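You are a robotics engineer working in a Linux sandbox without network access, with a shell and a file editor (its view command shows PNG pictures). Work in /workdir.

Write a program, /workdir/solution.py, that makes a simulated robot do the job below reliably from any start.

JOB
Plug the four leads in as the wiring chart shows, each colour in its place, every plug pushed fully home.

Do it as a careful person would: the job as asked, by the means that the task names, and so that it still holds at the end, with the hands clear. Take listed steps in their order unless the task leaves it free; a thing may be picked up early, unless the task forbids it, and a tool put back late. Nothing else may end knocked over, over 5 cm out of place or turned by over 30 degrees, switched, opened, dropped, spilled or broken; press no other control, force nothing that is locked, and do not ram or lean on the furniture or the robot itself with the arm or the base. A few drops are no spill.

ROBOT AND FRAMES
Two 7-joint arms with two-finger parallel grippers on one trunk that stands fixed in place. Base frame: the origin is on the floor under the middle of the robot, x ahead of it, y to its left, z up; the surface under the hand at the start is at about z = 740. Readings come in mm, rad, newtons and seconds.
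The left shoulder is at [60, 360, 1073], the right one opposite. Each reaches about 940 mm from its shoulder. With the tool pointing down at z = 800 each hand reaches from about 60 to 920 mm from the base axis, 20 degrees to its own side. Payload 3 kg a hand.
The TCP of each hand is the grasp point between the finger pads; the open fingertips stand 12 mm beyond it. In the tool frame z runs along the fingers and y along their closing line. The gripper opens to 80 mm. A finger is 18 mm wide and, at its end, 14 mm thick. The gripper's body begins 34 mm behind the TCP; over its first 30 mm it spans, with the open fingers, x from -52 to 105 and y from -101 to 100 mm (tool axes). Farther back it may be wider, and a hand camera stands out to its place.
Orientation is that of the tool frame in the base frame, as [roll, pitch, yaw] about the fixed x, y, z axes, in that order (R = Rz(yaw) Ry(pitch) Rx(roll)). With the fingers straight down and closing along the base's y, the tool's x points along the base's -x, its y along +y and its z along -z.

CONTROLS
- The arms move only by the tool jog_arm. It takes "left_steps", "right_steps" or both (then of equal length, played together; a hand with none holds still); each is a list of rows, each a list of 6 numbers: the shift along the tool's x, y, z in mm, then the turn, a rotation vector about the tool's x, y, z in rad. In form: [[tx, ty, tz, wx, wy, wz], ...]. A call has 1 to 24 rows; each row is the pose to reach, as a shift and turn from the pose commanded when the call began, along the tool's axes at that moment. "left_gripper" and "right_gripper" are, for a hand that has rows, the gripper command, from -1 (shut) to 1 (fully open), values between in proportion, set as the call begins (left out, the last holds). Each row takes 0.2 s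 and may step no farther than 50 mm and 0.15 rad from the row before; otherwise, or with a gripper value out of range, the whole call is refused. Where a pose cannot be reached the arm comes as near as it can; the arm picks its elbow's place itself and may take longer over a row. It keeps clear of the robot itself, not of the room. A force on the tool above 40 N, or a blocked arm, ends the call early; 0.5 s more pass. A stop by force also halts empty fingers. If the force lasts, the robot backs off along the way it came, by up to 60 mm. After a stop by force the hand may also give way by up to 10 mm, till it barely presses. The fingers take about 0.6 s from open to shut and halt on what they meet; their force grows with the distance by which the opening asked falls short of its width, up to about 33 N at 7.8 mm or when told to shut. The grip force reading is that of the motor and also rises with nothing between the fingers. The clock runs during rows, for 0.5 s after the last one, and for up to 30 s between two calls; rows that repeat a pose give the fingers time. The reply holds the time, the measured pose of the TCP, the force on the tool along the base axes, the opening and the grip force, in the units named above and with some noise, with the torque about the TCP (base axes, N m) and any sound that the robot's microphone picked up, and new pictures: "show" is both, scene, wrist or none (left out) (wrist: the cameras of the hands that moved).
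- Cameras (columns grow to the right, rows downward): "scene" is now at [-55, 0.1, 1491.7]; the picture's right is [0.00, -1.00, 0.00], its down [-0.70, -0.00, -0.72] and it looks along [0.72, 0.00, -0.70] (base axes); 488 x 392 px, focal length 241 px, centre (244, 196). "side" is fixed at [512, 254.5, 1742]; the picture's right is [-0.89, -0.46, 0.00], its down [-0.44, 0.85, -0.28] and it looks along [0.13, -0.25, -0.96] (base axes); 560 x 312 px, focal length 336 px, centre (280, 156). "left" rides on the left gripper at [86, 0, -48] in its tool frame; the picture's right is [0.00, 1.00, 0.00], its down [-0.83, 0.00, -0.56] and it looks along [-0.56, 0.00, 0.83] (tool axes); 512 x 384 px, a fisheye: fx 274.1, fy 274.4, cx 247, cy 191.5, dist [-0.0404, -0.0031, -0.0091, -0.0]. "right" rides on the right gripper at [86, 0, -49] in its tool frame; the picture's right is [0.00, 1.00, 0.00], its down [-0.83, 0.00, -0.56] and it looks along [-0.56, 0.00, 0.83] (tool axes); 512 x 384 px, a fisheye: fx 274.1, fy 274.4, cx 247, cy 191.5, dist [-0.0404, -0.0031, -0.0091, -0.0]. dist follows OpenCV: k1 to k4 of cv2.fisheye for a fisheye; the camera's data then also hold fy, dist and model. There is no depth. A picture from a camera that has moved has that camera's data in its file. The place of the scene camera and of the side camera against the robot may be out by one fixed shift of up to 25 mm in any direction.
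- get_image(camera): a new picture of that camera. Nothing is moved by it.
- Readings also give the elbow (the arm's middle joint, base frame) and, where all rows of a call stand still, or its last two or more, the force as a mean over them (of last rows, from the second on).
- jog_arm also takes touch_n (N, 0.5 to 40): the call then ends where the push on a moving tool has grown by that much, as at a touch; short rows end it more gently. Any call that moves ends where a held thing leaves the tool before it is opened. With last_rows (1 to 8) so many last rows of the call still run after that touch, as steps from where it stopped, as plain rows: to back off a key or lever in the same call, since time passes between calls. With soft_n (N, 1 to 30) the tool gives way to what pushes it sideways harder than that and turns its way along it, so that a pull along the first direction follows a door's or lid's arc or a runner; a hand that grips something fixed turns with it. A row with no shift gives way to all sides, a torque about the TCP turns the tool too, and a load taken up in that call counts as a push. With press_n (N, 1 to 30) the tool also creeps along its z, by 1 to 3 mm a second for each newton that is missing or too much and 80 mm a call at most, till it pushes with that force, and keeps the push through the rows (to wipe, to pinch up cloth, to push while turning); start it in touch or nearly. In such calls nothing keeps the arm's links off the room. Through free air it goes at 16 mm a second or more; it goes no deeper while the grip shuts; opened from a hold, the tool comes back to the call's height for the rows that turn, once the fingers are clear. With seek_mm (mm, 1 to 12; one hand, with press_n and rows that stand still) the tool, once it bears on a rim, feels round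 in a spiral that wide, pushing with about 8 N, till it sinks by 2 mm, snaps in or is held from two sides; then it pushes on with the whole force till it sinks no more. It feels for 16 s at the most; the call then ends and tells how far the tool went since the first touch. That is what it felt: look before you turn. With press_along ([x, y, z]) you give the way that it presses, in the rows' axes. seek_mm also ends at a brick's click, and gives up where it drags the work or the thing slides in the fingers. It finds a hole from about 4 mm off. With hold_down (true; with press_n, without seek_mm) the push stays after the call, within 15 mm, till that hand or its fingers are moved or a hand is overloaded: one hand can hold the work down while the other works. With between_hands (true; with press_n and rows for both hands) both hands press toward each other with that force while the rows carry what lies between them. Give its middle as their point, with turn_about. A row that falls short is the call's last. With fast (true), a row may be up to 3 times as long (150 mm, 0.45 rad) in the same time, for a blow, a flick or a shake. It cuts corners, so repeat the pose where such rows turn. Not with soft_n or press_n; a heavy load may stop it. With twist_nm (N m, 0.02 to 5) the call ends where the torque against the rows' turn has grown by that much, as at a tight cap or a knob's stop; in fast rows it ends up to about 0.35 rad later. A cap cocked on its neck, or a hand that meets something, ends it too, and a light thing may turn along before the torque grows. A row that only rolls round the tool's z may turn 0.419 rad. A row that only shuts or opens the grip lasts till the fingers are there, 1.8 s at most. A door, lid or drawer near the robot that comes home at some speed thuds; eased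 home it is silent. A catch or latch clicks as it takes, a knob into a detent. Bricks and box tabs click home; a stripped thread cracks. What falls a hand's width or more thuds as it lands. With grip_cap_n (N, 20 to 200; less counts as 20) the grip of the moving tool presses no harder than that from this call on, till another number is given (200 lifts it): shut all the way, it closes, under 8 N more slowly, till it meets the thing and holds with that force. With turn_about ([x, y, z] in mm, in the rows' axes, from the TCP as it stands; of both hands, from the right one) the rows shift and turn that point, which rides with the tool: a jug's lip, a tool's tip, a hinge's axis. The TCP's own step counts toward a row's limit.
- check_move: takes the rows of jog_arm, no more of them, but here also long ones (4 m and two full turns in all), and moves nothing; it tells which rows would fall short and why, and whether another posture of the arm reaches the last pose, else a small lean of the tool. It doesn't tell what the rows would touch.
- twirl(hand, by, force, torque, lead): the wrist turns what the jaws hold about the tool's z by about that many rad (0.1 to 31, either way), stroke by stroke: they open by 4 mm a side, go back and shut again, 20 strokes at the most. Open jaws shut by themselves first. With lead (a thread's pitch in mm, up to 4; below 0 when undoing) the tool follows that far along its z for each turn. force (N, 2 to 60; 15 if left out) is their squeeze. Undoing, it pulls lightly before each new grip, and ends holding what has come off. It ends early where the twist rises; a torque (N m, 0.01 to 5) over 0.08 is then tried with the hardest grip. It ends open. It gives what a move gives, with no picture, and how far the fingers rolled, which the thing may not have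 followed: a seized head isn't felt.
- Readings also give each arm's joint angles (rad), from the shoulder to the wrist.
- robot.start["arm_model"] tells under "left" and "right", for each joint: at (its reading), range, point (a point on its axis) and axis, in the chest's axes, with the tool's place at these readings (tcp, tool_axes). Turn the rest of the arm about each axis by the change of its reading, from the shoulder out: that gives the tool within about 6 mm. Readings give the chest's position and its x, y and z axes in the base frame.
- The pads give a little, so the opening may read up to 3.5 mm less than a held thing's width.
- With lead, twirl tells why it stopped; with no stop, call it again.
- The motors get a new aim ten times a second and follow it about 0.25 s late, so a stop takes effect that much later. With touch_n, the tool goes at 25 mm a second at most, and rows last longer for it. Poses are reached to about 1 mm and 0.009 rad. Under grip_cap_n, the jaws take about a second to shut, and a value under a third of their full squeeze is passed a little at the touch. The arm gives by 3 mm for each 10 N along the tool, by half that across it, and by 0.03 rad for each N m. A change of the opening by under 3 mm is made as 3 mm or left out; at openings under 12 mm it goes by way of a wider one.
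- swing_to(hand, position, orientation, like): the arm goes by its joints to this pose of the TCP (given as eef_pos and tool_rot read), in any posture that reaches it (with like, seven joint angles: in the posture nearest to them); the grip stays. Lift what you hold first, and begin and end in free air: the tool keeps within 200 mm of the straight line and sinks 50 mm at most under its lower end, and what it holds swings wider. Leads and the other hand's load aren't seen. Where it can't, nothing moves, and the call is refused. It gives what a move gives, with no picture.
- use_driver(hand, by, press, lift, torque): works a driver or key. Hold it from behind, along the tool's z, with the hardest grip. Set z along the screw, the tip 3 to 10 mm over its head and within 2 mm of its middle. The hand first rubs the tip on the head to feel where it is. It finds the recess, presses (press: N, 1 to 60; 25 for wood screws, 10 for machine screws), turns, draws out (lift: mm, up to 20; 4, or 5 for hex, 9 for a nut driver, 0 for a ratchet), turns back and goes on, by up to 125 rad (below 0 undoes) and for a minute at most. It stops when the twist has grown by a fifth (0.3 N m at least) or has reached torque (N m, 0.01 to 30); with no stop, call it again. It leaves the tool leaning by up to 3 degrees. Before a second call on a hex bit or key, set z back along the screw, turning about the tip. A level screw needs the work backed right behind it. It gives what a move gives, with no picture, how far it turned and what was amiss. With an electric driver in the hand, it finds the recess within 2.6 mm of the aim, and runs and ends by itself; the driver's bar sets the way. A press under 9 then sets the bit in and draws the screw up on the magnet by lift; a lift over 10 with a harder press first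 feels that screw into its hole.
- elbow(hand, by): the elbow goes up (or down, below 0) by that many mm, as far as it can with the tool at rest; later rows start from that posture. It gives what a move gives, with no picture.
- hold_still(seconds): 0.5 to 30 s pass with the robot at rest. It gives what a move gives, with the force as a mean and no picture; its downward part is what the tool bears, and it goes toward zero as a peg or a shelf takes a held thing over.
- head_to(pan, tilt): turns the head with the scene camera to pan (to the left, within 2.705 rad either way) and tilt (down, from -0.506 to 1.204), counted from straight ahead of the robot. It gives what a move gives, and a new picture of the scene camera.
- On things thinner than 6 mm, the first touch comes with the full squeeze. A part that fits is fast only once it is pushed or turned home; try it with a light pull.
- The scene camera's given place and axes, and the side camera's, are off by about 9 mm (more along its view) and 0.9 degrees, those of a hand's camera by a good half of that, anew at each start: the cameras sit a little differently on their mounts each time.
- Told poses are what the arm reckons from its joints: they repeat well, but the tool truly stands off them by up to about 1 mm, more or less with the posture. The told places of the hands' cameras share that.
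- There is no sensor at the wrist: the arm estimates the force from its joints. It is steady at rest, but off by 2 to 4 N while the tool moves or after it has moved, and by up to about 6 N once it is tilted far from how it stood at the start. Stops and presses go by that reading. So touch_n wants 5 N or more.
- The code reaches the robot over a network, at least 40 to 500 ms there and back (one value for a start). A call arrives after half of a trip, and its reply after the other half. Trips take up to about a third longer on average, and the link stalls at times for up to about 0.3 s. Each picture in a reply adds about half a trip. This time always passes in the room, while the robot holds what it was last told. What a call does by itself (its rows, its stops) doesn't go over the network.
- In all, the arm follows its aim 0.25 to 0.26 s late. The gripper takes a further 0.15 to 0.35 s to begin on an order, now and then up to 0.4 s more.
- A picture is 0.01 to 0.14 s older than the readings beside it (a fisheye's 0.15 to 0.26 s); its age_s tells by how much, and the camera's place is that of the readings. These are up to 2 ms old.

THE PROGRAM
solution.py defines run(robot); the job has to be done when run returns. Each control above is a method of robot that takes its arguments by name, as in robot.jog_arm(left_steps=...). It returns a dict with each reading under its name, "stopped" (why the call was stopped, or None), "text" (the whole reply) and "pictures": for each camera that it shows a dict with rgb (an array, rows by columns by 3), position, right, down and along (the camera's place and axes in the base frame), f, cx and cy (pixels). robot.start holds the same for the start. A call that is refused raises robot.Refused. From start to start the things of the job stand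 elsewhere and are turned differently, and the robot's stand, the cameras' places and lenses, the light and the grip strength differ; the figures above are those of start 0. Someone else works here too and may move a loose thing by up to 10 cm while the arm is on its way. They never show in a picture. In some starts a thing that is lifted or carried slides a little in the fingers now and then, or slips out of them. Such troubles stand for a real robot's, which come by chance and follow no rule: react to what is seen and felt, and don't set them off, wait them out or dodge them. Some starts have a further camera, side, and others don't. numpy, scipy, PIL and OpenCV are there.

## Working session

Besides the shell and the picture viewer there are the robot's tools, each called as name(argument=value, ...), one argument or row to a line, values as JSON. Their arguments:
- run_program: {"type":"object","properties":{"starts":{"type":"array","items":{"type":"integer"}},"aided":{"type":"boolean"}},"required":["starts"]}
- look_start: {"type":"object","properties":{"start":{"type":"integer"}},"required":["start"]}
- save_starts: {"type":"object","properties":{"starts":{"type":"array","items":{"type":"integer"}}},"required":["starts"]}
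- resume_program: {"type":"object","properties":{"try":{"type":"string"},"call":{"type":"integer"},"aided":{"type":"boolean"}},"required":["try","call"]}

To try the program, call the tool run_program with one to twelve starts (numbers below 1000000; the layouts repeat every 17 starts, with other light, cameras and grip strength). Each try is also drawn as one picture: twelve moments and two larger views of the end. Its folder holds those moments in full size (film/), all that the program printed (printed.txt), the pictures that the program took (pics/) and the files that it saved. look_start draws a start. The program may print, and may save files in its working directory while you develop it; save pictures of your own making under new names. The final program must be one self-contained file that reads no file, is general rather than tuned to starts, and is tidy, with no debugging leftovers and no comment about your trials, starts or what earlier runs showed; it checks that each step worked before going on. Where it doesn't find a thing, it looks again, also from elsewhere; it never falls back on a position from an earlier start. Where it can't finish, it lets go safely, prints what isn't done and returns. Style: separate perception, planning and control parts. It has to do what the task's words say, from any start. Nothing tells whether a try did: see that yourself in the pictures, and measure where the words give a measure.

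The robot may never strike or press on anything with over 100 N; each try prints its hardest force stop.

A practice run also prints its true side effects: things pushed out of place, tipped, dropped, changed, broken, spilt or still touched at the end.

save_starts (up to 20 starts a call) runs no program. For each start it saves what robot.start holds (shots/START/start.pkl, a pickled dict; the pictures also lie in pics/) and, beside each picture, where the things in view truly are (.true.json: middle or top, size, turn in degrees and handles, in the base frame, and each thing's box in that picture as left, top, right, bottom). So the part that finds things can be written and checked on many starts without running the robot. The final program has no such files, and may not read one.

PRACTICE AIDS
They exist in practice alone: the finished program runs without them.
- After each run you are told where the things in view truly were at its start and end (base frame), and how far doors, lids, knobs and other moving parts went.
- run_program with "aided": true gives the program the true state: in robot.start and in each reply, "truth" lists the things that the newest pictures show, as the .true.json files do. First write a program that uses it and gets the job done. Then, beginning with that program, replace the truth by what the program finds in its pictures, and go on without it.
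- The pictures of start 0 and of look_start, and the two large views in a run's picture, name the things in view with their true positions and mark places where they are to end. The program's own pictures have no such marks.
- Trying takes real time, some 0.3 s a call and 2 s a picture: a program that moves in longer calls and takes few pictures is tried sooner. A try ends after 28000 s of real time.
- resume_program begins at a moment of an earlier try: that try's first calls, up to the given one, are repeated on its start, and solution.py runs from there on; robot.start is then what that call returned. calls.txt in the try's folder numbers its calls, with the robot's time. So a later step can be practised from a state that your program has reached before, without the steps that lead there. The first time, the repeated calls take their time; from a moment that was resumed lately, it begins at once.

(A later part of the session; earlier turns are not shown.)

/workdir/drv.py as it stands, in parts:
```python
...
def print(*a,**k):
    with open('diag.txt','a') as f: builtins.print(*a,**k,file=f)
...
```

View /workdir/runs/036_start98170/film.png

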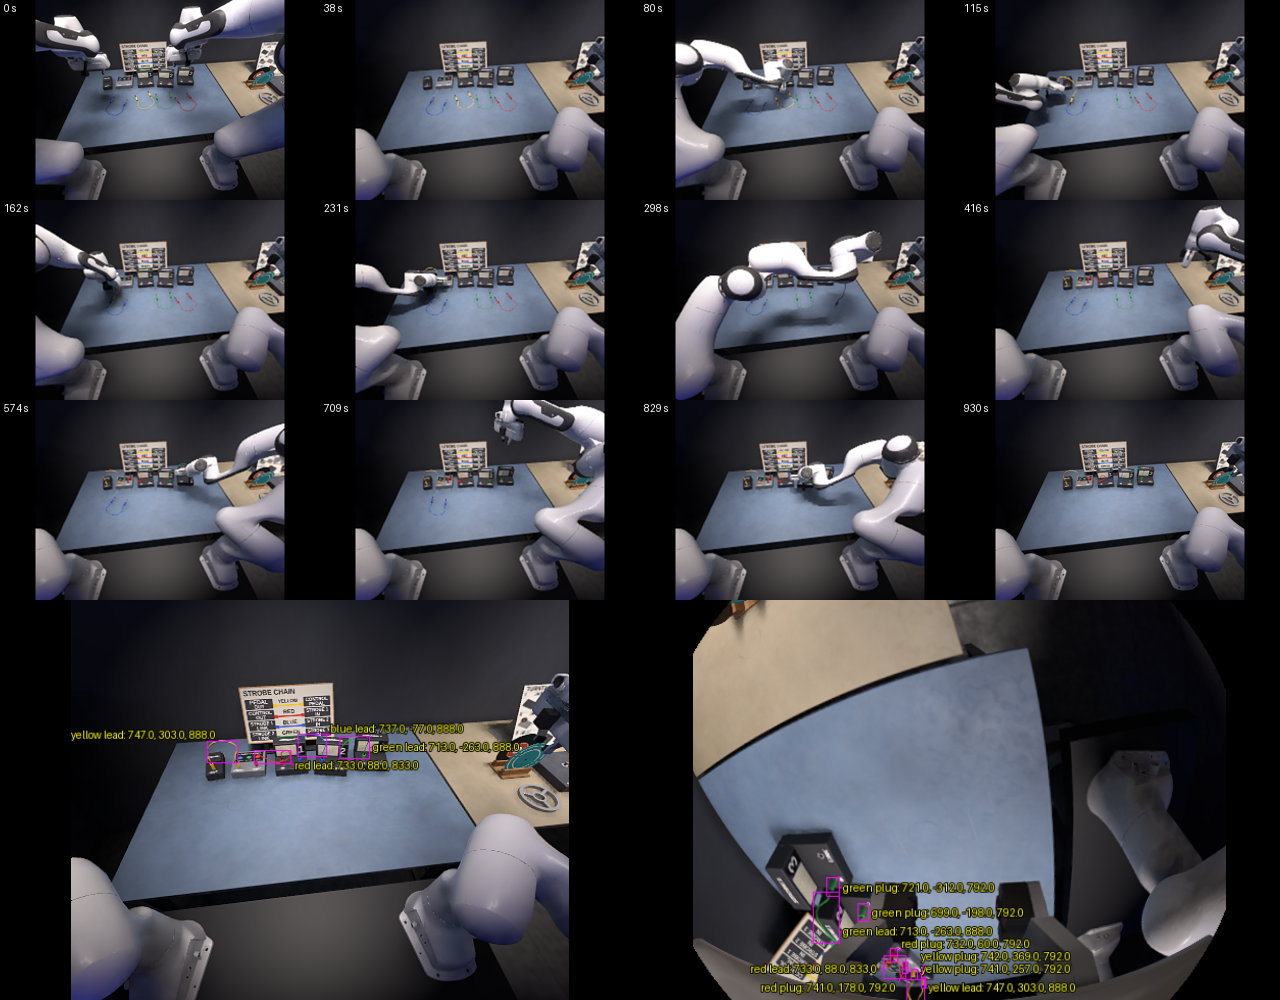

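```bash
cd /workdir && python3 -c "
from PIL import Image, ImageDraw
import glob
sel=[('98170',n) for n in (362,370,380,382,389,421)]+[('91180',n) for n in (307,311,315,317,334,336)]
im=Image.new('RGB',(400*4,300*3))
for i,(s,n) in enumerate(sel):
    t=Image.open(glob.glob(f'runs/036_start{s}/pics/{n}_*.png')[0]).resize((400,300)); ImageDraw.Draw(t).text((4,4),f'{s} {n}',fill='yellow'); im.paste(t,(400*(i%4),300*(i//4)))
im.save('v/slips.png')"; python3 - <<'EOF'
L=[l.split() for l in open('/workdir/runs/036_start98170/calls.txt')]
print(' | '.join(f'{a[0]} {a[1]} {a[3]}' for a in L[335:385]))
EOF
```

```text
336 651.8 jog_arm | 337 653.2 jog_arm | 338 655.0 jog_arm | 339 658.1 jog_arm | 340 659.5 jog_arm | 341 659.8 get_image | 342 662.0 jog_arm | 343 663.5 swing_to | 344 664.8 swing_to | 345 667.4 swing_to | 346 670.1 swing_to | 347 671.3 swing_to | 348 673.6 hold_still | 349 676.0 swing_to | 350 677.6 swing_to | 351 678.8 swing_to | 352 679.9 jog_arm | 353 681.4 swing_to | 354 682.7 swing_to | 355 685.1 swing_to | 356 687.8 swing_to | 357 690.4 swing_to | 358 691.8 swing_to | 359 693.1 swing_to | 360 694.2 jog_arm | 361 697.6 jog_arm | 362 698.9 jog_arm | 363 700.3 jog_arm | 364 703.9 swing_to | 365 706.2 swing_to | 366 708.7 swing_to | 367 710.8 swing_to | 368 713.1 swing_to | 369 715.4 swing_to | 370 717.7 swing_to | 371 718.0 get_image | 372 721.5 swing_to | 373 723.9 swing_to | 374 724.2 get_image | 375 726.2 jog_arm | 376 726.5 get_image | 377 729.2 jog_arm | 378 731.0 jog_arm | 379 732.4 jog_arm | 380 733.6 jog_arm | 381 737.0 jog_arm | 382 738.4 jog_arm | 383 738.7 get_image | 384 741.5 jog_arm | 385 743.2 swing_to
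```

View /workdir/v/slips.png

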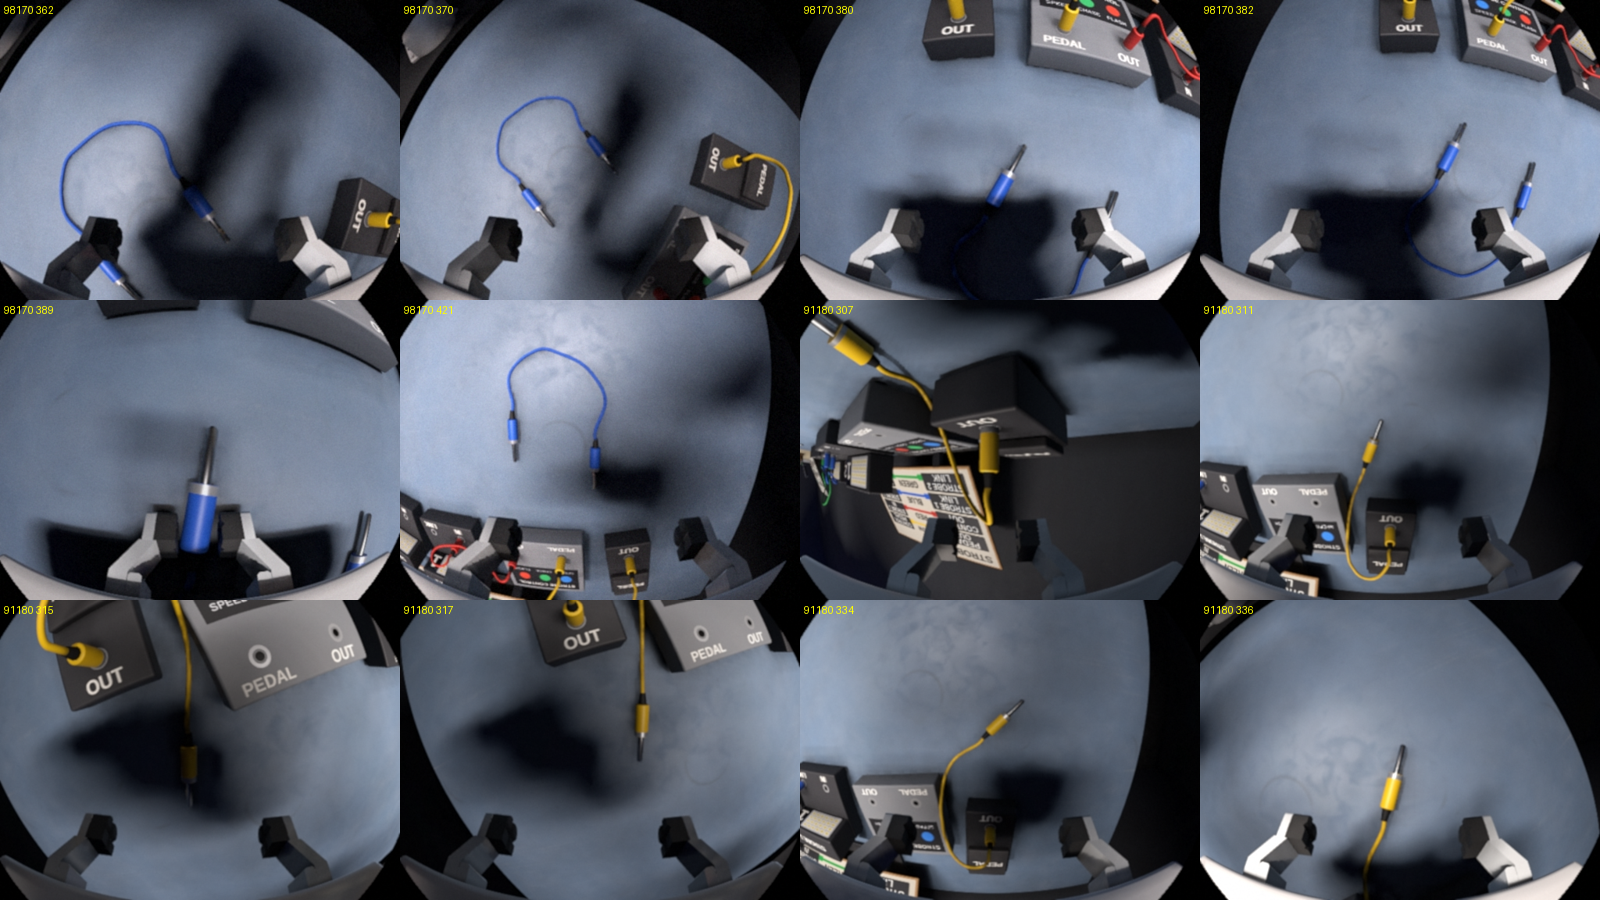

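```bash
cd /workdir && cat parts/p5_rig.py; grep -n "def gauge_camera" -B2 -A30 solution.py; python3 - <<'EOF'
L=[l.split() for l in open('/workdir/runs/036_start91180/calls.txt')]
print(' | '.join(f'{a[0]} {a[1]} {a[3]}' for a in L[275:305]))
EOF
```

```text
# ======================================================================================
# Control
# ======================================================================================

class Setback(Exception):
    """A step did not work out; the job goes on from a fresh look."""


class Refusal(Setback):
    """The robot refused a call and did not move."""


class Unseen(Setback):
    """A box was not seen in its place."""

    def __init__(self, name):
        super().__init__(f"{name} is not where it was")
        self.name = name


class Rig:
    """Moves the robot, takes pictures and keeps the latest readings."""
    GIVE = 0.4                      # mm by which the tool stays behind its aim for each newton

    def __init__(self, robot):
        self.robot = robot
        self.reading = robot.start
        self.snaps = 0              # how many have been heard so far
        self.models = {hand: ArmModel(robot.start, hand) for hand in HANDS}
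        self.aims = {hand: self.pose(hand) for hand in HANDS}       # the poses last commanded
        self.cameras = {hand: Camera(robot.start["pictures"][hand], self.pose(hand)) for hand in HANDS}

    def pose(self, hand):
        return Pose(np.array(self.reading[f"{hand}_eef_pos"]),
                    Rotation.from_euler("xyz", self.reading[f"{hand}_tool_rot"]).as_matrix())

    def posture(self, hand):
        return np.array(self.reading[f"{hand}_joint angles"])

    def width(self, hand):
        return self.reading[f"{hand}_width"]

    def force(self, hand):
        return np.array(self.reading[f"{hand}_contact_force"])

    def _call(self, control, **arguments):
        try:
            self.reading = getattr(self.robot, control)(**arguments)
        except self.robot.Refused as refusal:
            raise Refusal(f"{control} was refused: {refusal}") from refusal
        self.snaps += "snap" in self.reading["text"]
        return self.reading

    def _rows(self, hand, rows, **options):
        return self._call("jog_arm", **{f"{hand}_steps": np.asarray(rows, float).tolist()}, **options)

    def wait(self, seconds):
        self._call("hold_still", seconds=seconds)

    def look(self, hand):
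        picture = self.robot.get_image(camera=hand)["pictures"][hand]
        return View(picture, self.cameras[hand], self.pose(hand), self.width(hand))

    def grip(self, hand, opening):
        if abs(self.width(hand) - opening) > 2.0:
            self._rows(hand, np.zeros((1, 6)), **{f"{hand}_gripper": float(opening / 40.0 - 1.0)})

    def line(self, hand, goal, step=20.0, **options):
        """A straight move in steps of at most so many mm, as far as it gets."""
        here = self.aims[hand]
        count = min(here.steps_to(goal, step, 0.12), max(24, here.steps_to(goal, 48.0, 0.14)))
        whole = np.r_[here.to_tool(goal.position), rotation_vector(here.axes.T @ goal.axes)]
        reply = self._rows(hand, np.outer(np.arange(1, count + 1) / count, whole), **options)
        self.aims[hand] = self.pose(hand) if reply["stopped"] else goal
        return reply

    def press(self, hand, rows, force, along, **options):
        """Plays the rows while the tool presses along this direction of its own."""
        reply = self._rows(hand, rows, press_n=force, press_along=along.tolist(), **options)
        pose = self.pose(hand)
        self.aims[hand] = pose if reply["stopped"] else pose.shifted(self.GIVE * force * pose.axes @ along)
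        return reply

    def jog(self, hand, goal, step=20.0):
        """A straight move through free air."""
        if not self.line(hand, goal, step)["stopped"] and self.pose(hand).steps_to(goal, 3.5, 0.03) > 1:
            self.aims[hand] = self.pose(hand)
            self.line(hand, goal, step)
        self._confirm(hand, goal)

    def swing(self, hand, goal, posture):
        """A move by the joints."""
        angles = Rotation.from_matrix(goal.axes).as_euler("xyz")
        self._call("swing_to", hand=hand, position=goal.position.tolist(),
                   orientation=angles.tolist(), like=posture.tolist())
        self.aims[hand] = self.pose(hand) if self.reading["stopped"] else goal
        self._confirm(hand, goal)

    def _confirm(self, hand, goal):
        if self.reading["stopped"]:
            raise Setback(self.reading["stopped"])
        if self.pose(hand).steps_to(goal, 8.0, 0.06) > 1:
            self.aims[hand] = self.pose(hand)
            raise Setback(f"the {hand} hand fell short of its goal")

    def follow(self, route, until):
        """Goes along the route, up to the given pose of it, in moves that hardly leave it."""
        hand, last = route.hand, route.index(until)
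        at = route.nearest(self.pose(hand), last)
        while at < last:
            end = self.models[hand].stride(route, at, last)
            try:
                self.swing(hand, route.poses[end], route.postures[end])
            except Refusal:
                for pose in route.poses[at + 1:end + 1]:
                    self.jog(hand, pose)
            at = end

    def travel(self, route, blocks, cords):
        """Goes through free air to the beginning of the route; if need be, it draws back first."""
        if not self._transit(route, blocks, cords):
            self.line(route.hand, self.pose(route.hand).shifted(100.0 * UP - 50.0 * level(0.0)))
            if not self._transit(route, blocks, cords):
                raise Setback(f"there is no free way for the {route.hand} arm")

    def _transit(self, route, blocks, cords):
        hand, model = route.hand, self.models[route.hand]
        for refused in range(6):
            ways = model.transits(self.posture(hand), route.postures[0], blocks, cords, self.width(hand))
            way = next(itertools.islice(ways, refused, None), None)
            if way is None:
                break
            with suppress(Refusal):
                for posture in way[:-1]:
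                    self.swing(hand, model.pose_at(posture), posture)
                self.swing(hand, route.poses[0], route.postures[0])
                return True
        return False
704-
705-
706:def gauge_camera(view, colour, hold):
707-    """Learns from a plug that is gripped, and still lies flat, how long its pin looks."""
708-    seen = pin_ends([view], colour, hold)
709-    if seen is not None:
710-        excess = np.diff(seen - seeming_ends(hold, hold, view.camera.position))[0]
711-        if abs(excess) < 2.5:
712-            view.camera.pin_excess.append(excess)
713-
714-
715-def held_plug(views, colour, expected):
716-    """The plug in the tool frame, or None. It may have slid and turned between the fingers;
717-    the length that its pin seems to have tells how far that has come toward the camera."""
718-    seen, camera = pin_ends(views, colour, expected), views[0].camera
719-    if seen is None:
720-        return None
721-    seen[1] -= np.median(camera.pin_excess or [0.0])
722-
723-    def moved(slide, turn):
724-        axis = rotation([0.0, turn, 0.0]) @ expected.axis
725-        return Plug(expected.point(GRIP_PLACE) + (slide - GRIP_PLACE) * axis, axis)
726-
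727-    def misfit(unknowns):
728-        error = seeming_ends(moved(*unknowns), expected, camera.position) - seen
729-        return [error[0], error[1] - error[0], unknowns[1] * 1.5]
730-
731-    return moved(*least_squares(misfit, np.zeros(2)).x)
732-
733-
734-def standing_height(view, colour, place):
735-    """How far the plug of this colour in the socket at this place stands above home, or None.
736-    Both ends of the barrel count, since a cord may hang before one of them."""
276 515.3 jog_arm | 277 516.3 jog_arm | 278 519.4 jog_arm | 279 520.9 jog_arm | 280 522.1 jog_arm | 281 523.8 swing_to | 282 525.2 jog_arm | 283 528.6 jog_arm | 284 529.9 jog_arm | 285 531.4 jog_arm | 286 534.2 swing_to | 287 536.6 swing_to | 288 538.3 jog_arm | 289 538.6 get_image | 290 542.1 swing_to | 291 542.5 get_image | 292 544.5 jog_arm | 293 544.9 get_image | 294 546.9 jog_arm | 295 548.4 jog_arm | 296 549.9 jog_arm | 297 551.1 jog_arm | 298 554.5 jog_arm | 299 556.0 jog_arm | 300 557.9 jog_arm | 301 559.5 swing_to | 302 560.9 swing_to | 303 562.3 swing_to | 304 564.8 swing_to | 305 565.9 jog_arm
```

```bash
cd /workdir && cp solution.py sol_036.py && cat > solution.py <<'EOF'
def run(robot):
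    s = robot.start
    print({k: s[k] for k in s if k in ("time", "stopped") or k.endswith(("width", "eef_pos", "contact_force", "gripper_force"))})
EOF
python3 - <<'EOF'
import glob
for s in (91180,102830):
    L=[l.split() for l in open(f'/workdir/runs/036_start{s}/calls.txt')]
    out=[]; t=0
    for a in L:
        out.append(f"{a[0]}{a[3][0]}{float(a[1])-t:.1f}"); t=float(a[1])
    print(s,' '.join(out)); print()
EOF
```

```text
91180 1s3.0 2s3.0 3s2.4 4g0.3 5s3.1 6g0.4 7s4.2 8s2.7 9g0.3 10s3.6 11s2.2 12g0.4 13s3.7 14g0.3 15s3.8 16s2.2 17s3.0 18s2.3 19s2.3 20g0.4 21s3.2 22g0.4 23s3.8 24s2.2 25s2.2 26g0.4 27s3.9 28s2.2 29g0.4 30s3.7 31g0.3 32s4.3 33g0.3 34s2.3 35g0.3 36s5.8 37s2.2 38g0.4 39j2.2 40g0.4 41j2.2 42j1.9 43j1.5 44j1.1 45j3.4 46j1.4 47g0.4 48j2.1 49s1.5 50s1.8 51s2.8 52s2.8 53s1.3 54h2.4 55s1.6 56s1.6 57s1.5 58j1.0 59g0.4 60s1.7 61g0.3 62s1.7 63g0.4 64s2.4 65j2.8 66j3.7 67j2.8 68j2.3 69j1.7 70g0.3 71s2.2 72s2.2 73s2.1 74j1.4 75g0.3 76s3.3 77s2.2 78s2.9 79s2.7 80s2.5 81g0.4 82j2.2 83g0.3 84j2.1 85j1.5 86j1.5 87j1.1 88j3.2 89j1.9 90j1.9 91s1.5 92s1.7 93s2.0 94j1.1 95g0.3 96s1.6 97g0.4 98s1.6 99g0.3 100s2.2 101j2.8 102j3.7 103j2.8 104j2.3 105j1.8 106g0.4 107s4.2 108s2.4 109s2.4 110s2.5 111s2.3 112s2.2 113s2.1 114s2.0 115g0.4 116j2.1 117g0.3 118j2.2 119j1.6 120j1.4 121j1.1 122j3.3 123j1.4 124g0.4 125j2.2 126s2.0 127s1.5 128s2.6 129s2.5 130h2.3 131s1.5 132s1.6 133j1.0 134g0.4 135s1.7 136g0.4 137s1.6 138g0.4 139s2.1 140j2.8 141j3.7 142j3.0 143j2.3 144j1.7 145g0.3 146s2.0 147s2.0 148s2.0 149j1.6 150g0.4 151s4.5 152s2.5 153s2.5 154s2.5 155s1.4 156j1.9 157g0.4 158j2.1 159g0.4 160j2.0 161j1.7 162j1.4 163j1.1 164j3.0 165j1.5 166j1.4 167s2.3 168j1.4 169j3.3 170j1.2 171j1.5 172s2.5 173s2.3 174j1.8 175g0.4 176s2.8 177s1.7 178g0.4 179j2.9 180g0.3 181j2.4 182j2.4 183j1.4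 184j1.1 185j3.3 186j1.6 187j1.9 188s1.6 189s1.3 190s1.8 191s1.7 192j1.1 193g0.3 194s1.8 195g0.4 196s1.6 197g0.4 198s1.9 199j2.5 200j4.2 201j3.1 202j2.9 203j2.3 204j1.6 205g0.3 206s3.4 207s2.4 208s2.6 209s3.2 210s2.2 211s2.7 212g0.4 213j2.0 214g0.4 215j2.2 216j1.5 217j1.5 218j1.0 219j3.1 220j1.3 221s1.2 222j1.1 223j3.1 224j1.3 225j1.5 226s2.3 227s2.5 228s2.4 229j1.7 230g0.4 231s5.5 232s2.4 233g0.4 234j2.1 235g0.4 236j2.0 237j1.4 238j1.7 239j1.0 240j3.1 241j1.6 242g0.4 243j2.4 244s1.7 245s1.8 246s3.4 247h2.4 248s1.4 249s2.2 250j1.0 251g0.4 252s1.7 253g0.4 254s1.7 255g0.4 256s3.1 257j2.4 258j3.6 259j3.0 260j2.9 261j3.1 262j1.6 263g0.4 264s2.2 265s1.7 266j1.7 267g0.3 268s5.0 269s2.3 270s2.2 271g0.4 272j2.1 273g0.4 274j2.0 275j1.5 276j1.5 277j1.0 278j3.1 279j1.5 280j1.2 281s1.7 282j1.4 283j3.4 284j1.3 285j1.5 286s2.8 287s2.4 288j1.7 289g0.3 290s3.5 291g0.4 292j2.0 293g0.4 294j2.0 295j1.5 296j1.5 297j1.2 298j3.4 299j1.5 300j1.9 301s1.6 302s1.4 303s1.4 304s2.5 305j1.1 306g0.3 307s1.7 308g0.4 309s1.6 310g0.4 311s1.9 312j2.9 313j3.7 314j3.0 315j2.3 316j1.7 317g0.3 318s32.3 319s2.1 320s2.3 321s2.2 322s2.3 323j1.7 324g0.4 325j2.0 326g0.4 327j2.0 328j1.5 329j1.6 330j1.1 331j3.0 332j1.7 333g0.3 334j2.3 335s1.4 336s1.2 337s2.8 338s2.8 339s2.5 340h2.4 341s1.3 342s1.6 343j1.1 344g0.3 345s1.7 346g0.3 347s1.8 348g0.3 349s2.2 350j2.9 351j3.6 352j2.9 353j2.3 354j1.7 355g0.3 356s2.2 357s2.3 358s2.1 359j1.7 360g0.3 361s3.6 362s1.5 363g0.3 364j2.1 365g0.3 366j2.1 367j1.6 368j1.7 369j1.1 370j3.1 371j1.6 372j1.3 373s1.9 374s1.2 375j1.5 376j3.1 377j1.4 378j1.5 379s2.3 380j1.9 381g0.4 382s2.9 383s1.5 384g0.4 385j2.0 386g0.3 387j2.0 388j1.5 389j1.4 390j1.1 391j3.3 392j1.4 393j2.1 394s1.8 395s1.7 396s1.4 397s2.5 398j1.1 399g0.3 400s1.7 401g0.3 402s1.6 403g0.4 404s2.1 405j2.9 406j3.6 407j2.9 408j2.3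 409j1.6 410g0.4 411s2.1 412s2.1 413s1.7 414j1.8 415g0.4 416s2.3 417s2.3 418g0.5 419s2.7 420s1.9 421g0.3 422s2.1 423s2.0 424g0.3 425s3.1 426s2.9 427s3.1

102830 1s2.9 2s3.0 3s1.7 4g0.3 5s2.9 6g0.2 7s4.0 8s2.6 9g0.2 10s3.4 11s2.1 12g0.3 13s3.5 14g0.3 15s4.3 16s3.0 17s3.0 18s2.1 19g0.2 20s3.0 21g0.2 22s4.3 23s2.1 24s2.1 25g0.3 26s3.6 27s2.1 28g0.2 29s3.5 30g0.2 31s4.0 32g0.2 33s2.7 34g0.3 35s6.8 36s2.7 37s2.5 38s2.2 39g0.3 40j2.1 41g0.2 42j2.1 43j1.6 44j1.3 45j0.9 46j3.3 47j1.4 48g0.2 49j2.1 50s1.4 51s1.5 52s2.4 53s2.4 54s2.6 55s2.1 56h2.2 57s1.3 58s3.0 59s1.5 60j0.9 61g0.2 62s1.7 63g0.2 64s1.5 65g0.3 66s2.0 67s1.3 68j2.8 69j3.3 70j7.2 71j4.8 72j1.7 73j1.6 74g0.2 75s3.5 76s3.2 77s2.4 78j1.5 79g0.2 80s3.9 81s2.0 82s1.8 83s1.9 84g0.2 85j2.1 86g0.3 87j1.8 88j2.2 89j1.3 90j1.0 91j3.3 92j1.3 93j1.2 94s2.4 95s1.8 96j1.3 97j3.4 98j1.3 99j1.5 100s2.3 101s2.1 102j1.6 103g0.2 104s3.2 105g0.3 106j1.9 107g0.2 108j1.9 109j1.8 110j1.3 111j1.0 112j3.2 113j1.3 114j2.0 115s2.2 116s1.8 117s1.3 118s1.5 119s1.8 120j0.9 121g0.2 122s1.5 123g0.2 124s2.3 125g0.2 126s2.2 127j2.7 128j3.6 129j2.7 130j2.2 131j1.5 132g0.3 133s3.7 134s2.3 135s2.3 136s2.4 137s3.1 138s2.7 139g0.2 140j2.0 141g0.2 142j1.9 143j1.4 144j1.3 145j1.0 146j3.2 147j1.4 148j1.1 149s1.5 150s1.4 151s2.8 152h2.2 153s1.9 154s1.6 155s1.4 156j1.0 157j3.1 158j1.4 159j1.3 160s4.7 161s2.6 162j1.6 163g0.2 164j1.9 165g0.3 166j1.9 167j1.8 168j1.3 169j1.0 170j3.2 171j1.3 172g0.3 173j1.9 174s1.4 175s1.7 176s2.8 177s1.8 178h2.2 179s1.4 180s2.0 181j1.0 182g0.2 183s1.5 184g0.3 185s1.4 186g0.3 187s2.1 188j2.7 189j3.6 190j2.7 191j2.0 192j1.6 193g0.2 194s2.1 195s1.6 196j1.8 197g0.2 198s4.1 199s2.3 200s2.0 201s2.1 202g0.3 203j1.9 204g0.3 205j1.9 206j1.5 207j1.4 208j0.9 209j3.0 210j1.3 211j1.1 212s2.7 213s1.4 214j1.5 215j3.2 216j1.3 217j1.4 218s2.2 219s2.6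 220j1.3 221g0.3 222s2.7 223s2.0 224g0.2 225j2.0 226g0.3 227j1.8 228j1.4 229j1.3 230j1.0 231j1.9 232j1.3 233j1.4 234j1.5 235s3.0 236s1.3 237j1.7 238g0.3 239s2.8 240s1.6 241g0.2 242j1.9 243g0.3 244j1.8 245j1.5 246j1.4 247j1.1 248j3.1 249j1.6 250j1.7 251s1.7 252s1.3 253s1.3 254s1.5 255s1.8 256j0.9 257g0.3 258s1.4 259g0.3 260s1.5 261g0.3 262s2.0 263j2.3 264j3.3 265j3.0 266j2.7 267j1.6 268j1.6 269g0.2 270s2.8 271s2.1 272s2.0 273s1.9 274s2.0 275s3.0 276s2.1 277s2.2 278j1.5 279g0.3 280j2.0 281g0.2 282j2.0 283j1.5 284j1.4 285j1.1 286j3.4 287j1.5 288g0.3 289j2.2 290s1.4 291s1.9 292s2.6 293s2.3 294h2.2 295s2.3 296s1.5 297s1.1 298j1.0 299g0.2 300s1.6 301g0.2 302s1.6 303g0.2 304s2.6 305j2.7 306j3.4 307j5.8 308j5.6 309j2.7 310j2.4 311j1.5 312g0.3 313s2.9 314s2.1 315s2.0 316j1.7 317g0.2 318s3.2 319s2.1 320s3.3 321s3.0 322s2.6 323s1.5 324j1.5 325g0.3 326j2.2 327g0.3 328j1.9 329j1.4 330j1.3 331j1.0 332j3.2 333j1.4 334j1.7 335s1.7 336s1.2 337s1.6 338s1.3 339j1.0 340g0.2 341s1.5 342g0.2 343s1.5 344g0.2 345s2.0 346j2.7 347j3.6 348j2.7 349j2.2 350j1.7 351g0.2 352s9.6 353s2.3 354s2.3 355s2.2 356s2.8 357s2.5 358g0.2 359j2.0 360g0.2 361j2.7 362j1.3 363j1.5 364j1.1 365j3.5 366j1.3 367g0.3 368j2.1 369s1.5 370s1.9 371s2.7 372s2.6 373s1.2 374h2.2 375s1.3 376s1.3 377s1.3 378j0.9 379g0.2 380s1.6 381g0.2 382s1.6 383g0.2 384s2.3 385j3.1 386j3.7 387j5.7 388j4.7 389j1.6 390j1.7 391g0.2 392s2.7 393s2.4 394j1.6 395g0.2 396s4.7 397s2.0 398s2.0 399s2.5 400s2.1 401s1.5 402j1.5 403g0.3 404j1.9 405g0.2 406j1.8 407j1.4 408j1.3 409j1.0 410j2.9 411j1.4 412j1.1 413s1.8 414j1.4 415j3.1 416j1.3 417j1.4 418s2.8 419s2.6 420j1.8 421g0.2 422s2.3 423s1.7 424g0.3 425j1.9 426g0.2 427j1.9 428j1.5 429j1.4 430j1.0 431j3.2 432j1.3 433j1.8 434s1.4 435s1.3 436s1.8 437s1.8 438j1.0 439g0.2 440s1.5 441g0.3 442s1.4 443g0.3 444s1.8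 445j2.4 446j3.5 447j2.9 448j2.7 449j1.6 450j1.5 451g0.3 452s2.1 453s2.1 454s1.6 455j1.5 456g0.3 457s1.8 458s2.2 459g0.2 460s2.1 461s1.5 462g0.3 463s2.1 464s1.8 465g0.2 466s5.5 467s2.2 468s2.3 469s2.7
```

resume_program(
  try="036_start98170",
  call=340,
  aided=true,
)

```text
start 98170: the program ran to its end; ended at 660 s after 0 calls; force stops 1, the hardest at 40 N; side effects: none; picture: runs/037_start98170/film.png
truly, at the start (base frame, mm): yellow lead middle [508.0, 25.0, 743.0]; yellow plug middle [582.0, 111.0, 747.0], turned -73.0 degrees; yellow plug middle [618.0, -4.0, 747.0], turned -73.0 degrees; red lead middle [446.0, -316.0, 743.0]; red plug middle [517.0, -229.0, 747.0], turned -71.0 degrees; red plug middle [556.0, -342.0, 747.0], turned -71.0 degrees; blue lead middle [475.0, 285.0, 743.0]; blue plug middle [585.0, 310.0, 747.0], turned -109.0 degrees; blue plug middle [545.0, 196.0, 747.0], turned -109.0 degrees; green lead middle [483.0, -129.0, 743.0]; green plug middle [575.0, -63.0, 747.0], turned -86.0 degrees; green plug middle [583.0, -183.0, 747.0], turned -86.0 degrees; second strobe middle [749.0, -168.0, 799.0], turned -102.0 degrees; foot switch middle [785.0, 375.0, 768.0], turned -82.0 degrees; third strobe middle [757.0, -359.0, 799.0], turned -99.0 degrees; strobe controller middle [783.0, 218.0, 762.0], turned -90.0 degrees
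truly, at the end (base frame, mm): yellow lead middle [747.0, 303.0, 888.0]; yellow plug middle [741.0, 257.0, 792.0], turned 129.0 degrees; yellow plug middle [742.0, 369.0, 792.0], turned 51.0 degrees; red lead middle [733.0, 88.0, 833.0]; red plug middle [741.0, 178.0, 792.0], turned 144.0 degrees; red plug middle [732.0, 60.0, 792.0], turned 61.0 degrees; blue lead middle [472.0, 263.0, 743.0]; blue plug middle [588.0, 311.0, 747.0], turned -92.0 degrees; blue plug middle [547.0, 196.0, 747.0], turned -92.0 degrees; green lead middle [713.0, -263.0, 888.0]; green plug middle [721.0, -312.0, 792.0], turned 137.0 degrees; green plug middle [699.0, -198.0, 792.0], turned 62.0 degrees; foot switch middle [785.0, 375.0, 768.0], turned -82.0 degrees; strobe controller middle [783.0, 218.0, 762.0], turned -90.0 degrees; first strobe middle [775.0, 21.0, 799.0], turned -90.0 degrees
{'stopped': 'stopped in row 1 (right hand): the force on the tool passed its limit at 40 N (the readings are from after the stop); the commanded pose is now the measured one', 'time': 659.5, 'left_eef_pos': [340.1, 639.3, 1130.1], 'left_contact_force': [-0.9, -0.7, 0.2], 'left_width': 80.0, 'left_gripper_force': 0.1, 'right_eef_pos': [569.9, 310.4, 755.2], 'right_contact_force': [-1.7, -0.4, 3.9], 'right_width': 13.4, 'right_gripper_force': 31.2}
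```

resume_program(
  try="036_start98170",
  call=339,
  aided=true,
)

```text
start 98170: the program ran to its end; ended at 658 s after 0 calls; force stops 0; side effects: none; picture: runs/038_start98170/film.png
truly, at the start (base frame, mm): yellow lead middle [508.0, 25.0, 743.0]; yellow plug middle [582.0, 111.0, 747.0], turned -73.0 degrees; yellow plug middle [618.0, -4.0, 747.0], turned -73.0 degrees; red lead middle [446.0, -316.0, 743.0]; red plug middle [517.0, -229.0, 747.0], turned -71.0 degrees; red plug middle [556.0, -342.0, 747.0], turned -71.0 degrees; blue lead middle [475.0, 285.0, 743.0]; blue plug middle [585.0, 310.0, 747.0], turned -109.0 degrees; blue plug middle [545.0, 196.0, 747.0], turned -109.0 degrees; green lead middle [483.0, -129.0, 743.0]; green plug middle [575.0, -63.0, 747.0], turned -86.0 degrees; green plug middle [583.0, -183.0, 747.0], turned -86.0 degrees; second strobe middle [749.0, -168.0, 799.0], turned -102.0 degrees; foot switch middle [785.0, 375.0, 768.0], turned -82.0 degrees; third strobe middle [757.0, -359.0, 799.0], turned -99.0 degrees; strobe controller middle [783.0, 218.0, 762.0], turned -90.0 degrees
truly, at the end (base frame, mm): yellow lead middle [747.0, 303.0, 888.0]; yellow plug middle [741.0, 257.0, 792.0], turned 129.0 degrees; yellow plug middle [742.0, 369.0, 792.0], turned 51.0 degrees; red lead middle [733.0, 88.0, 833.0]; red plug middle [741.0, 178.0, 792.0], turned 144.0 degrees; red plug middle [732.0, 60.0, 792.0], turned 61.0 degrees; blue lead middle [477.0, 285.0, 743.0]; blue plug middle [585.0, 304.0, 747.0], turned -114.0 degrees; blue plug middle [545.0, 196.0, 747.0], turned -109.0 degrees; green lead middle [713.0, -263.0, 888.0]; green plug middle [721.0, -312.0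, 792.0], turned 137.0 degrees; green plug middle [699.0, -198.0, 792.0], turned 62.0 degrees; foot switch middle [785.0, 375.0, 768.0], turned -82.0 degrees; strobe controller middle [783.0, 218.0, 762.0], turned -90.0 degrees; first strobe middle [775.0, 21.0, 799.0], turned -90.0 degrees
{'stopped': None, 'time': 658.1, 'left_eef_pos': [340.0, 639.3, 1130.2], 'left_contact_force': [-1.0, -1.0, 0.0], 'left_width': 80.0, 'left_gripper_force': 0.0, 'right_eef_pos': [568.7, 310.5, 755.4], 'right_contact_force': [-1.8, 0.6, 3.8], 'right_width': 51.9, 'right_gripper_force': 0.0}
```

resume_program(
  try="036_start98170",
  call=352,
  aided=true,
)

```text
start 98170: the program ran to its end; ended at 680 s after 0 calls; force stops 1, the hardest at 40 N; side effects: none; picture: runs/039_start98170/film.png
truly, at the start (base frame, mm): yellow lead middle [508.0, 25.0, 743.0]; yellow plug middle [582.0, 111.0, 747.0], turned -73.0 degrees; yellow plug middle [618.0, -4.0, 747.0], turned -73.0 degrees; red lead middle [446.0, -316.0, 743.0]; red plug middle [517.0, -229.0, 747.0], turned -71.0 degrees; red plug middle [556.0, -342.0, 747.0], turned -71.0 degrees; blue lead middle [475.0, 285.0, 743.0]; blue plug middle [585.0, 310.0, 747.0], turned -109.0 degrees; blue plug middle [545.0, 196.0, 747.0], turned -109.0 degrees; green lead middle [483.0, -129.0, 743.0]; green plug middle [575.0, -63.0, 747.0], turned -86.0 degrees; green plug middle [583.0, -183.0, 747.0], turned -86.0 degrees; second strobe middle [749.0, -168.0, 799.0], turned -102.0 degrees; foot switch middle [785.0, 375.0, 768.0], turned -82.0 degrees; third strobe middle [757.0, -359.0, 799.0], turned -99.0 degrees; strobe controller middle [783.0, 218.0, 762.0], turned -90.0 degrees
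truly, at the end (base frame, mm): yellow lead middle [747.0, 303.0, 888.0]; yellow plug middle [741.0, 257.0, 792.0], turned 129.0 degrees; yellow plug middle [742.0, 369.0, 792.0], turned 51.0 degrees; red lead middle [733.0, 88.0, 833.0]; red plug middle [741.0, 178.0, 792.0], turned 144.0 degrees; red plug middle [732.0, 60.0, 792.0], turned 61.0 degrees; blue lead middle [472.0, 263.0, 743.0]; blue plug middle [588.0, 311.0, 747.0], turned -92.0 degrees; blue plug middle [547.0, 196.0, 747.0], turned -92.0 degrees; green lead middle [713.0, -263.0, 888.0]; green plug middle [721.0, -312.0, 792.0], turned 137.0 degrees; green plug middle [699.0, -198.0, 792.0], turned 62.0 degrees; first strobe middle [775.0, 21.0, 799.0], turned -90.0 degrees; second strobe middle [749.0, -168.0, 799.0], turned -102.0 degrees; strobe controller middle [783.0, 218.0, 762.0], turned -90.0 degrees; wiring chart middle [943.0, 10.0, 882.0], turned -90.0 degrees
{'stopped': None, 'time': 679.9, 'left_eef_pos': [340.1, 639.4, 1130.1], 'left_contact_force': [-2.0, -0.4, 0.1], 'left_width': 80.0, 'left_gripper_force': 0.1, 'right_eef_pos': [599.2, -19.1, 919.0], 'right_contact_force': [0.3, 0.1, -0.5], 'right_width': 20.1, 'right_gripper_force': 0.2}
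```

resume_program(
  try="036_start91180",
  call=220,
  aided=true,
)

```text
start 91180: the program ran to its end; ended at 412 s after 0 calls; force stops 1, the hardest at 40 N; side effects: none; picture: runs/040_start91180/film.png
truly, at the start (base frame, mm): yellow lead middle [513.0, 220.0, 743.0]; yellow plug middle [621.0, 254.0, 747.0], turned -105.0 degrees; yellow plug middle [591.0, 137.0, 747.0], turned -105.0 degrees; red lead middle [501.0, -242.0, 743.0]; red plug middle [574.0, -156.0, 747.0], turned -73.0 degrees; red plug middle [610.0, -270.0, 747.0], turned -73.0 degrees; blue lead middle [549.0, 495.0, 743.0]; blue plug middle [662.0, 502.0, 747.0], turned -119.0 degrees; blue plug middle [605.0, 397.0, 747.0], turned -119.0 degrees; green lead middle [440.0, 3.0, 743.0]; green plug middle [537.0, 61.0, 747.0], turned -91.0 degrees; green plug middle [535.0, -59.0, 747.0], turned -91.0 degrees; strobe controller middle [756.0, 319.0, 762.0], turned -86.0 degrees; foot switch middle [796.0, 462.0, 768.0], turned -93.0 degrees; first strobe middle [745.0, 123.0, 799.0], turned -92.0 degrees
truly, at the end (base frame, mm): yellow lead middle [514.0, 220.0, 743.0]; yellow plug middle [621.0, 254.0, 747.0], turned -105.0 degrees; yellow plug middle [591.0, 137.0, 747.0], turned -105.0 degrees; red lead middle [501.0, -243.0, 743.0]; red plug middle [572.0, -151.0, 747.0], turned -67.0 degrees; red plug middle [610.0, -270.0, 747.0], turned -73.0 degrees; blue lead middle [719.0, 1.0, 832.0]; blue plug middle [701.0, 85.0, 792.0], turned 145.0 degrees; blue plug middle [736.0, -16.0, 792.0], turned 85.0 degrees; green lead middle [737.0, -154.0, 889.0]; green plug middle [732.0, -195.0, 792.0], turned 154.0 degrees; green plug middle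 [739.0, -96.0, 792.0], turned 59.0 degrees; first strobe middle [745.0, 123.0, 799.0], turned -92.0 degrees; strobe controller middle [756.0, 319.0, 762.0], turned -86.0 degrees; second strobe middle [780.0, -54.0, 799.0], turned -88.0 degrees; wiring chart middle [943.0, 110.0, 882.0], turned -90.0 degrees
{'stopped': 'stopped in row 1 (left hand): the force on the tool passed its limit at 40 N (the readings are from after the stop); the commanded pose is now the measured one', 'time': 411.5, 'left_eef_pos': [574.4, 141.2, 754.9], 'left_contact_force': [0.1, -0.2, -2.5], 'left_width': 23.5, 'left_gripper_force': 0.6, 'right_eef_pos': [340.8, -639.6, 1129.9], 'right_contact_force': [1.1, -0.2, 0.9], 'right_width': 30.2, 'right_gripper_force': 0.1}
```

resume_program(
  try="036_start102830",
  call=231,
  aided=true,
)

```text
start 102830: the program ran to its end; ended at 418 s after 0 calls; force stops 0; side effects: strobe yellow lead is still touched; picture: runs/041_start102830/film.png
truly, at the start (base frame, mm): yellow lead middle [568.0, 178.0, 743.0]; yellow plug middle [677.0, 207.0, 747.0], turned -107.0 degrees; yellow plug middle [642.0, 92.0, 747.0], turned -107.0 degrees; red lead middle [519.0, -242.0, 743.0]; red plug middle [631.0, -254.0, 747.0], turned -128.0 degrees; red plug middle [557.0, -348.0, 747.0], turned -128.0 degrees; blue lead middle [580.0, 373.0, 743.0]; blue plug middle [670.0, 442.0, 747.0], turned -85.0 degrees; blue plug middle [681.0, 322.0, 747.0], turned -85.0 degrees; green lead middle [549.0, -117.0, 743.0]; green plug middle [640.0, -50.0, 747.0], turned -86.0 degrees; green plug middle [648.0, -170.0, 747.0], turned -86.0 degrees; second strobe middle [813.0, -114.0, 799.0], turned -91.0 degrees; third strobe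 middle [829.0, -298.0, 799.0], turned -83.0 degrees; first strobe middle [803.0, 79.0, 799.0], turned -87.0 degrees
truly, at the end (base frame, mm): yellow lead middle [737.0, 365.0, 796.0]; yellow plug middle [621.0, 410.0, 747.0], turned 51.0 degrees; yellow plug middle [765.0, 419.0, 792.0], turned 59.0 degrees; red lead middle [519.0, -242.0, 743.0]; red plug middle [631.0, -254.0, 747.0], turned -128.0 degrees; red plug middle [557.0, -348.0, 747.0], turned -128.0 degrees; blue lead middle [504.0, 51.0, 744.0]; blue plug middle [634.0, -23.0, 747.0], turned -128.0 degrees; blue plug middle [411.0, -36.0, 747.0], turned 166.0 degrees; green lead middle [768.0, -177.0, 832.0]; green plug middle [770.0, -153.0, 792.0], turned 121.0 degrees; green plug middle [782.0, -264.0, 792.0], turned 50.0 degrees; foot switch middle [807.0, 413.0, 768.0], turned -98.0 degrees; strobe controller middle [832.0, 267.0, 762.0], turned -86.0 degrees; first strobe middle [803.0, 79.0, 799.0], turned -87.0 degrees
{'stopped': "stopped in row 6 (left hand): the force on the tool changed by as much as was asked; the commanded pose now lies on the row's line, as far along as the tool got", 'time': 417.8, 'left_eef_pos': [635.2, 392.5, 770.0], 'left_contact_force': [0.2, -3.4, 3.0], 'left_width': 40.6, 'left_gripper_force': 0.1, 'right_eef_pos': [339.6, -639.9, 1130.3], 'right_contact_force': [0.8, -2.2, -1.8], 'right_width': 30.3, 'right_gripper_force': 0.1}
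```

resume_program(
  try="036_start91180",
  call=261,
  aided=true,
)

```text
start 91180: the program ran to its end; ended at 490 s after 0 calls; force stops 2, the hardest at 40 N; side effects: none; picture: runs/042_start91180/film.png
truly, at the start (base frame, mm): yellow lead middle [513.0, 220.0, 743.0]; yellow plug middle [621.0, 254.0, 747.0], turned -105.0 degrees; yellow plug middle [591.0, 137.0, 747.0], turned -105.0 degrees; red lead middle [501.0, -242.0, 743.0]; red plug middle [574.0, -156.0, 747.0], turned -73.0 degrees; red plug middle [610.0, -270.0, 747.0], turned -73.0 degrees; blue lead middle [549.0, 495.0, 743.0]; blue plug middle [662.0, 502.0, 747.0], turned -119.0 degrees; blue plug middle [605.0, 397.0, 747.0], turned -119.0 degrees; green lead middle [440.0, 3.0, 743.0]; green plug middle [537.0, 61.0, 747.0], turned -91.0 degrees; green plug middle [535.0, -59.0, 747.0], turned -91.0 degrees; strobe controller middle [756.0, 319.0, 762.0], turned -86.0 degrees; foot switch middle [796.0, 462.0, 768.0], turned -93.0 degrees; first strobe middle [745.0, 123.0, 799.0], turned -92.0 degrees
truly, at the end (base frame, mm): yellow lead middle [751.0, 420.0, 800.0]; yellow plug middle [633.0, 440.0, 747.0], turned 74.0 degrees; yellow plug middle [753.0, 465.0, 792.0], turned 48.0 degrees; red lead middle [501.0, -243.0, 743.0]; red plug middle [572.0, -151.0, 747.0], turned -67.0 degrees; red plug middle [610.0, -270.0, 747.0], turned -73.0 degrees; blue lead middle [719.0, 1.0, 832.0]; blue plug middle [701.0, 85.0, 792.0], turned 145.0 degrees; blue plug middle [736.0, -16.0, 792.0], turned 85.0 degrees; green lead middle [737.0, -154.0, 889.0]; green plug middle [732.0, -195.0, 792.0], turned 154.0 degrees; green plug middle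 [739.0, -96.0, 792.0], turned 59.0 degrees; foot switch middle [796.0, 462.0, 768.0], turned -93.0 degrees; strobe controller middle [756.0, 319.0, 762.0], turned -86.0 degrees; first strobe middle [745.0, 123.0, 799.0], turned -92.0 degrees; wiring chart middle [943.0, 110.0, 882.0], turned -90.0 degrees
{'stopped': None, 'time': 490.0, 'left_eef_pos': [747.2, 469.8, 810.8], 'left_contact_force': [1.6, -0.1, -0.8], 'left_width': 30.2, 'left_gripper_force': 0.0, 'right_eef_pos': [340.6, -639.5, 1130.1], 'right_contact_force': [1.5, 0.4, 2.4], 'right_width': 30.2, 'right_gripper_force': 0.1}
```

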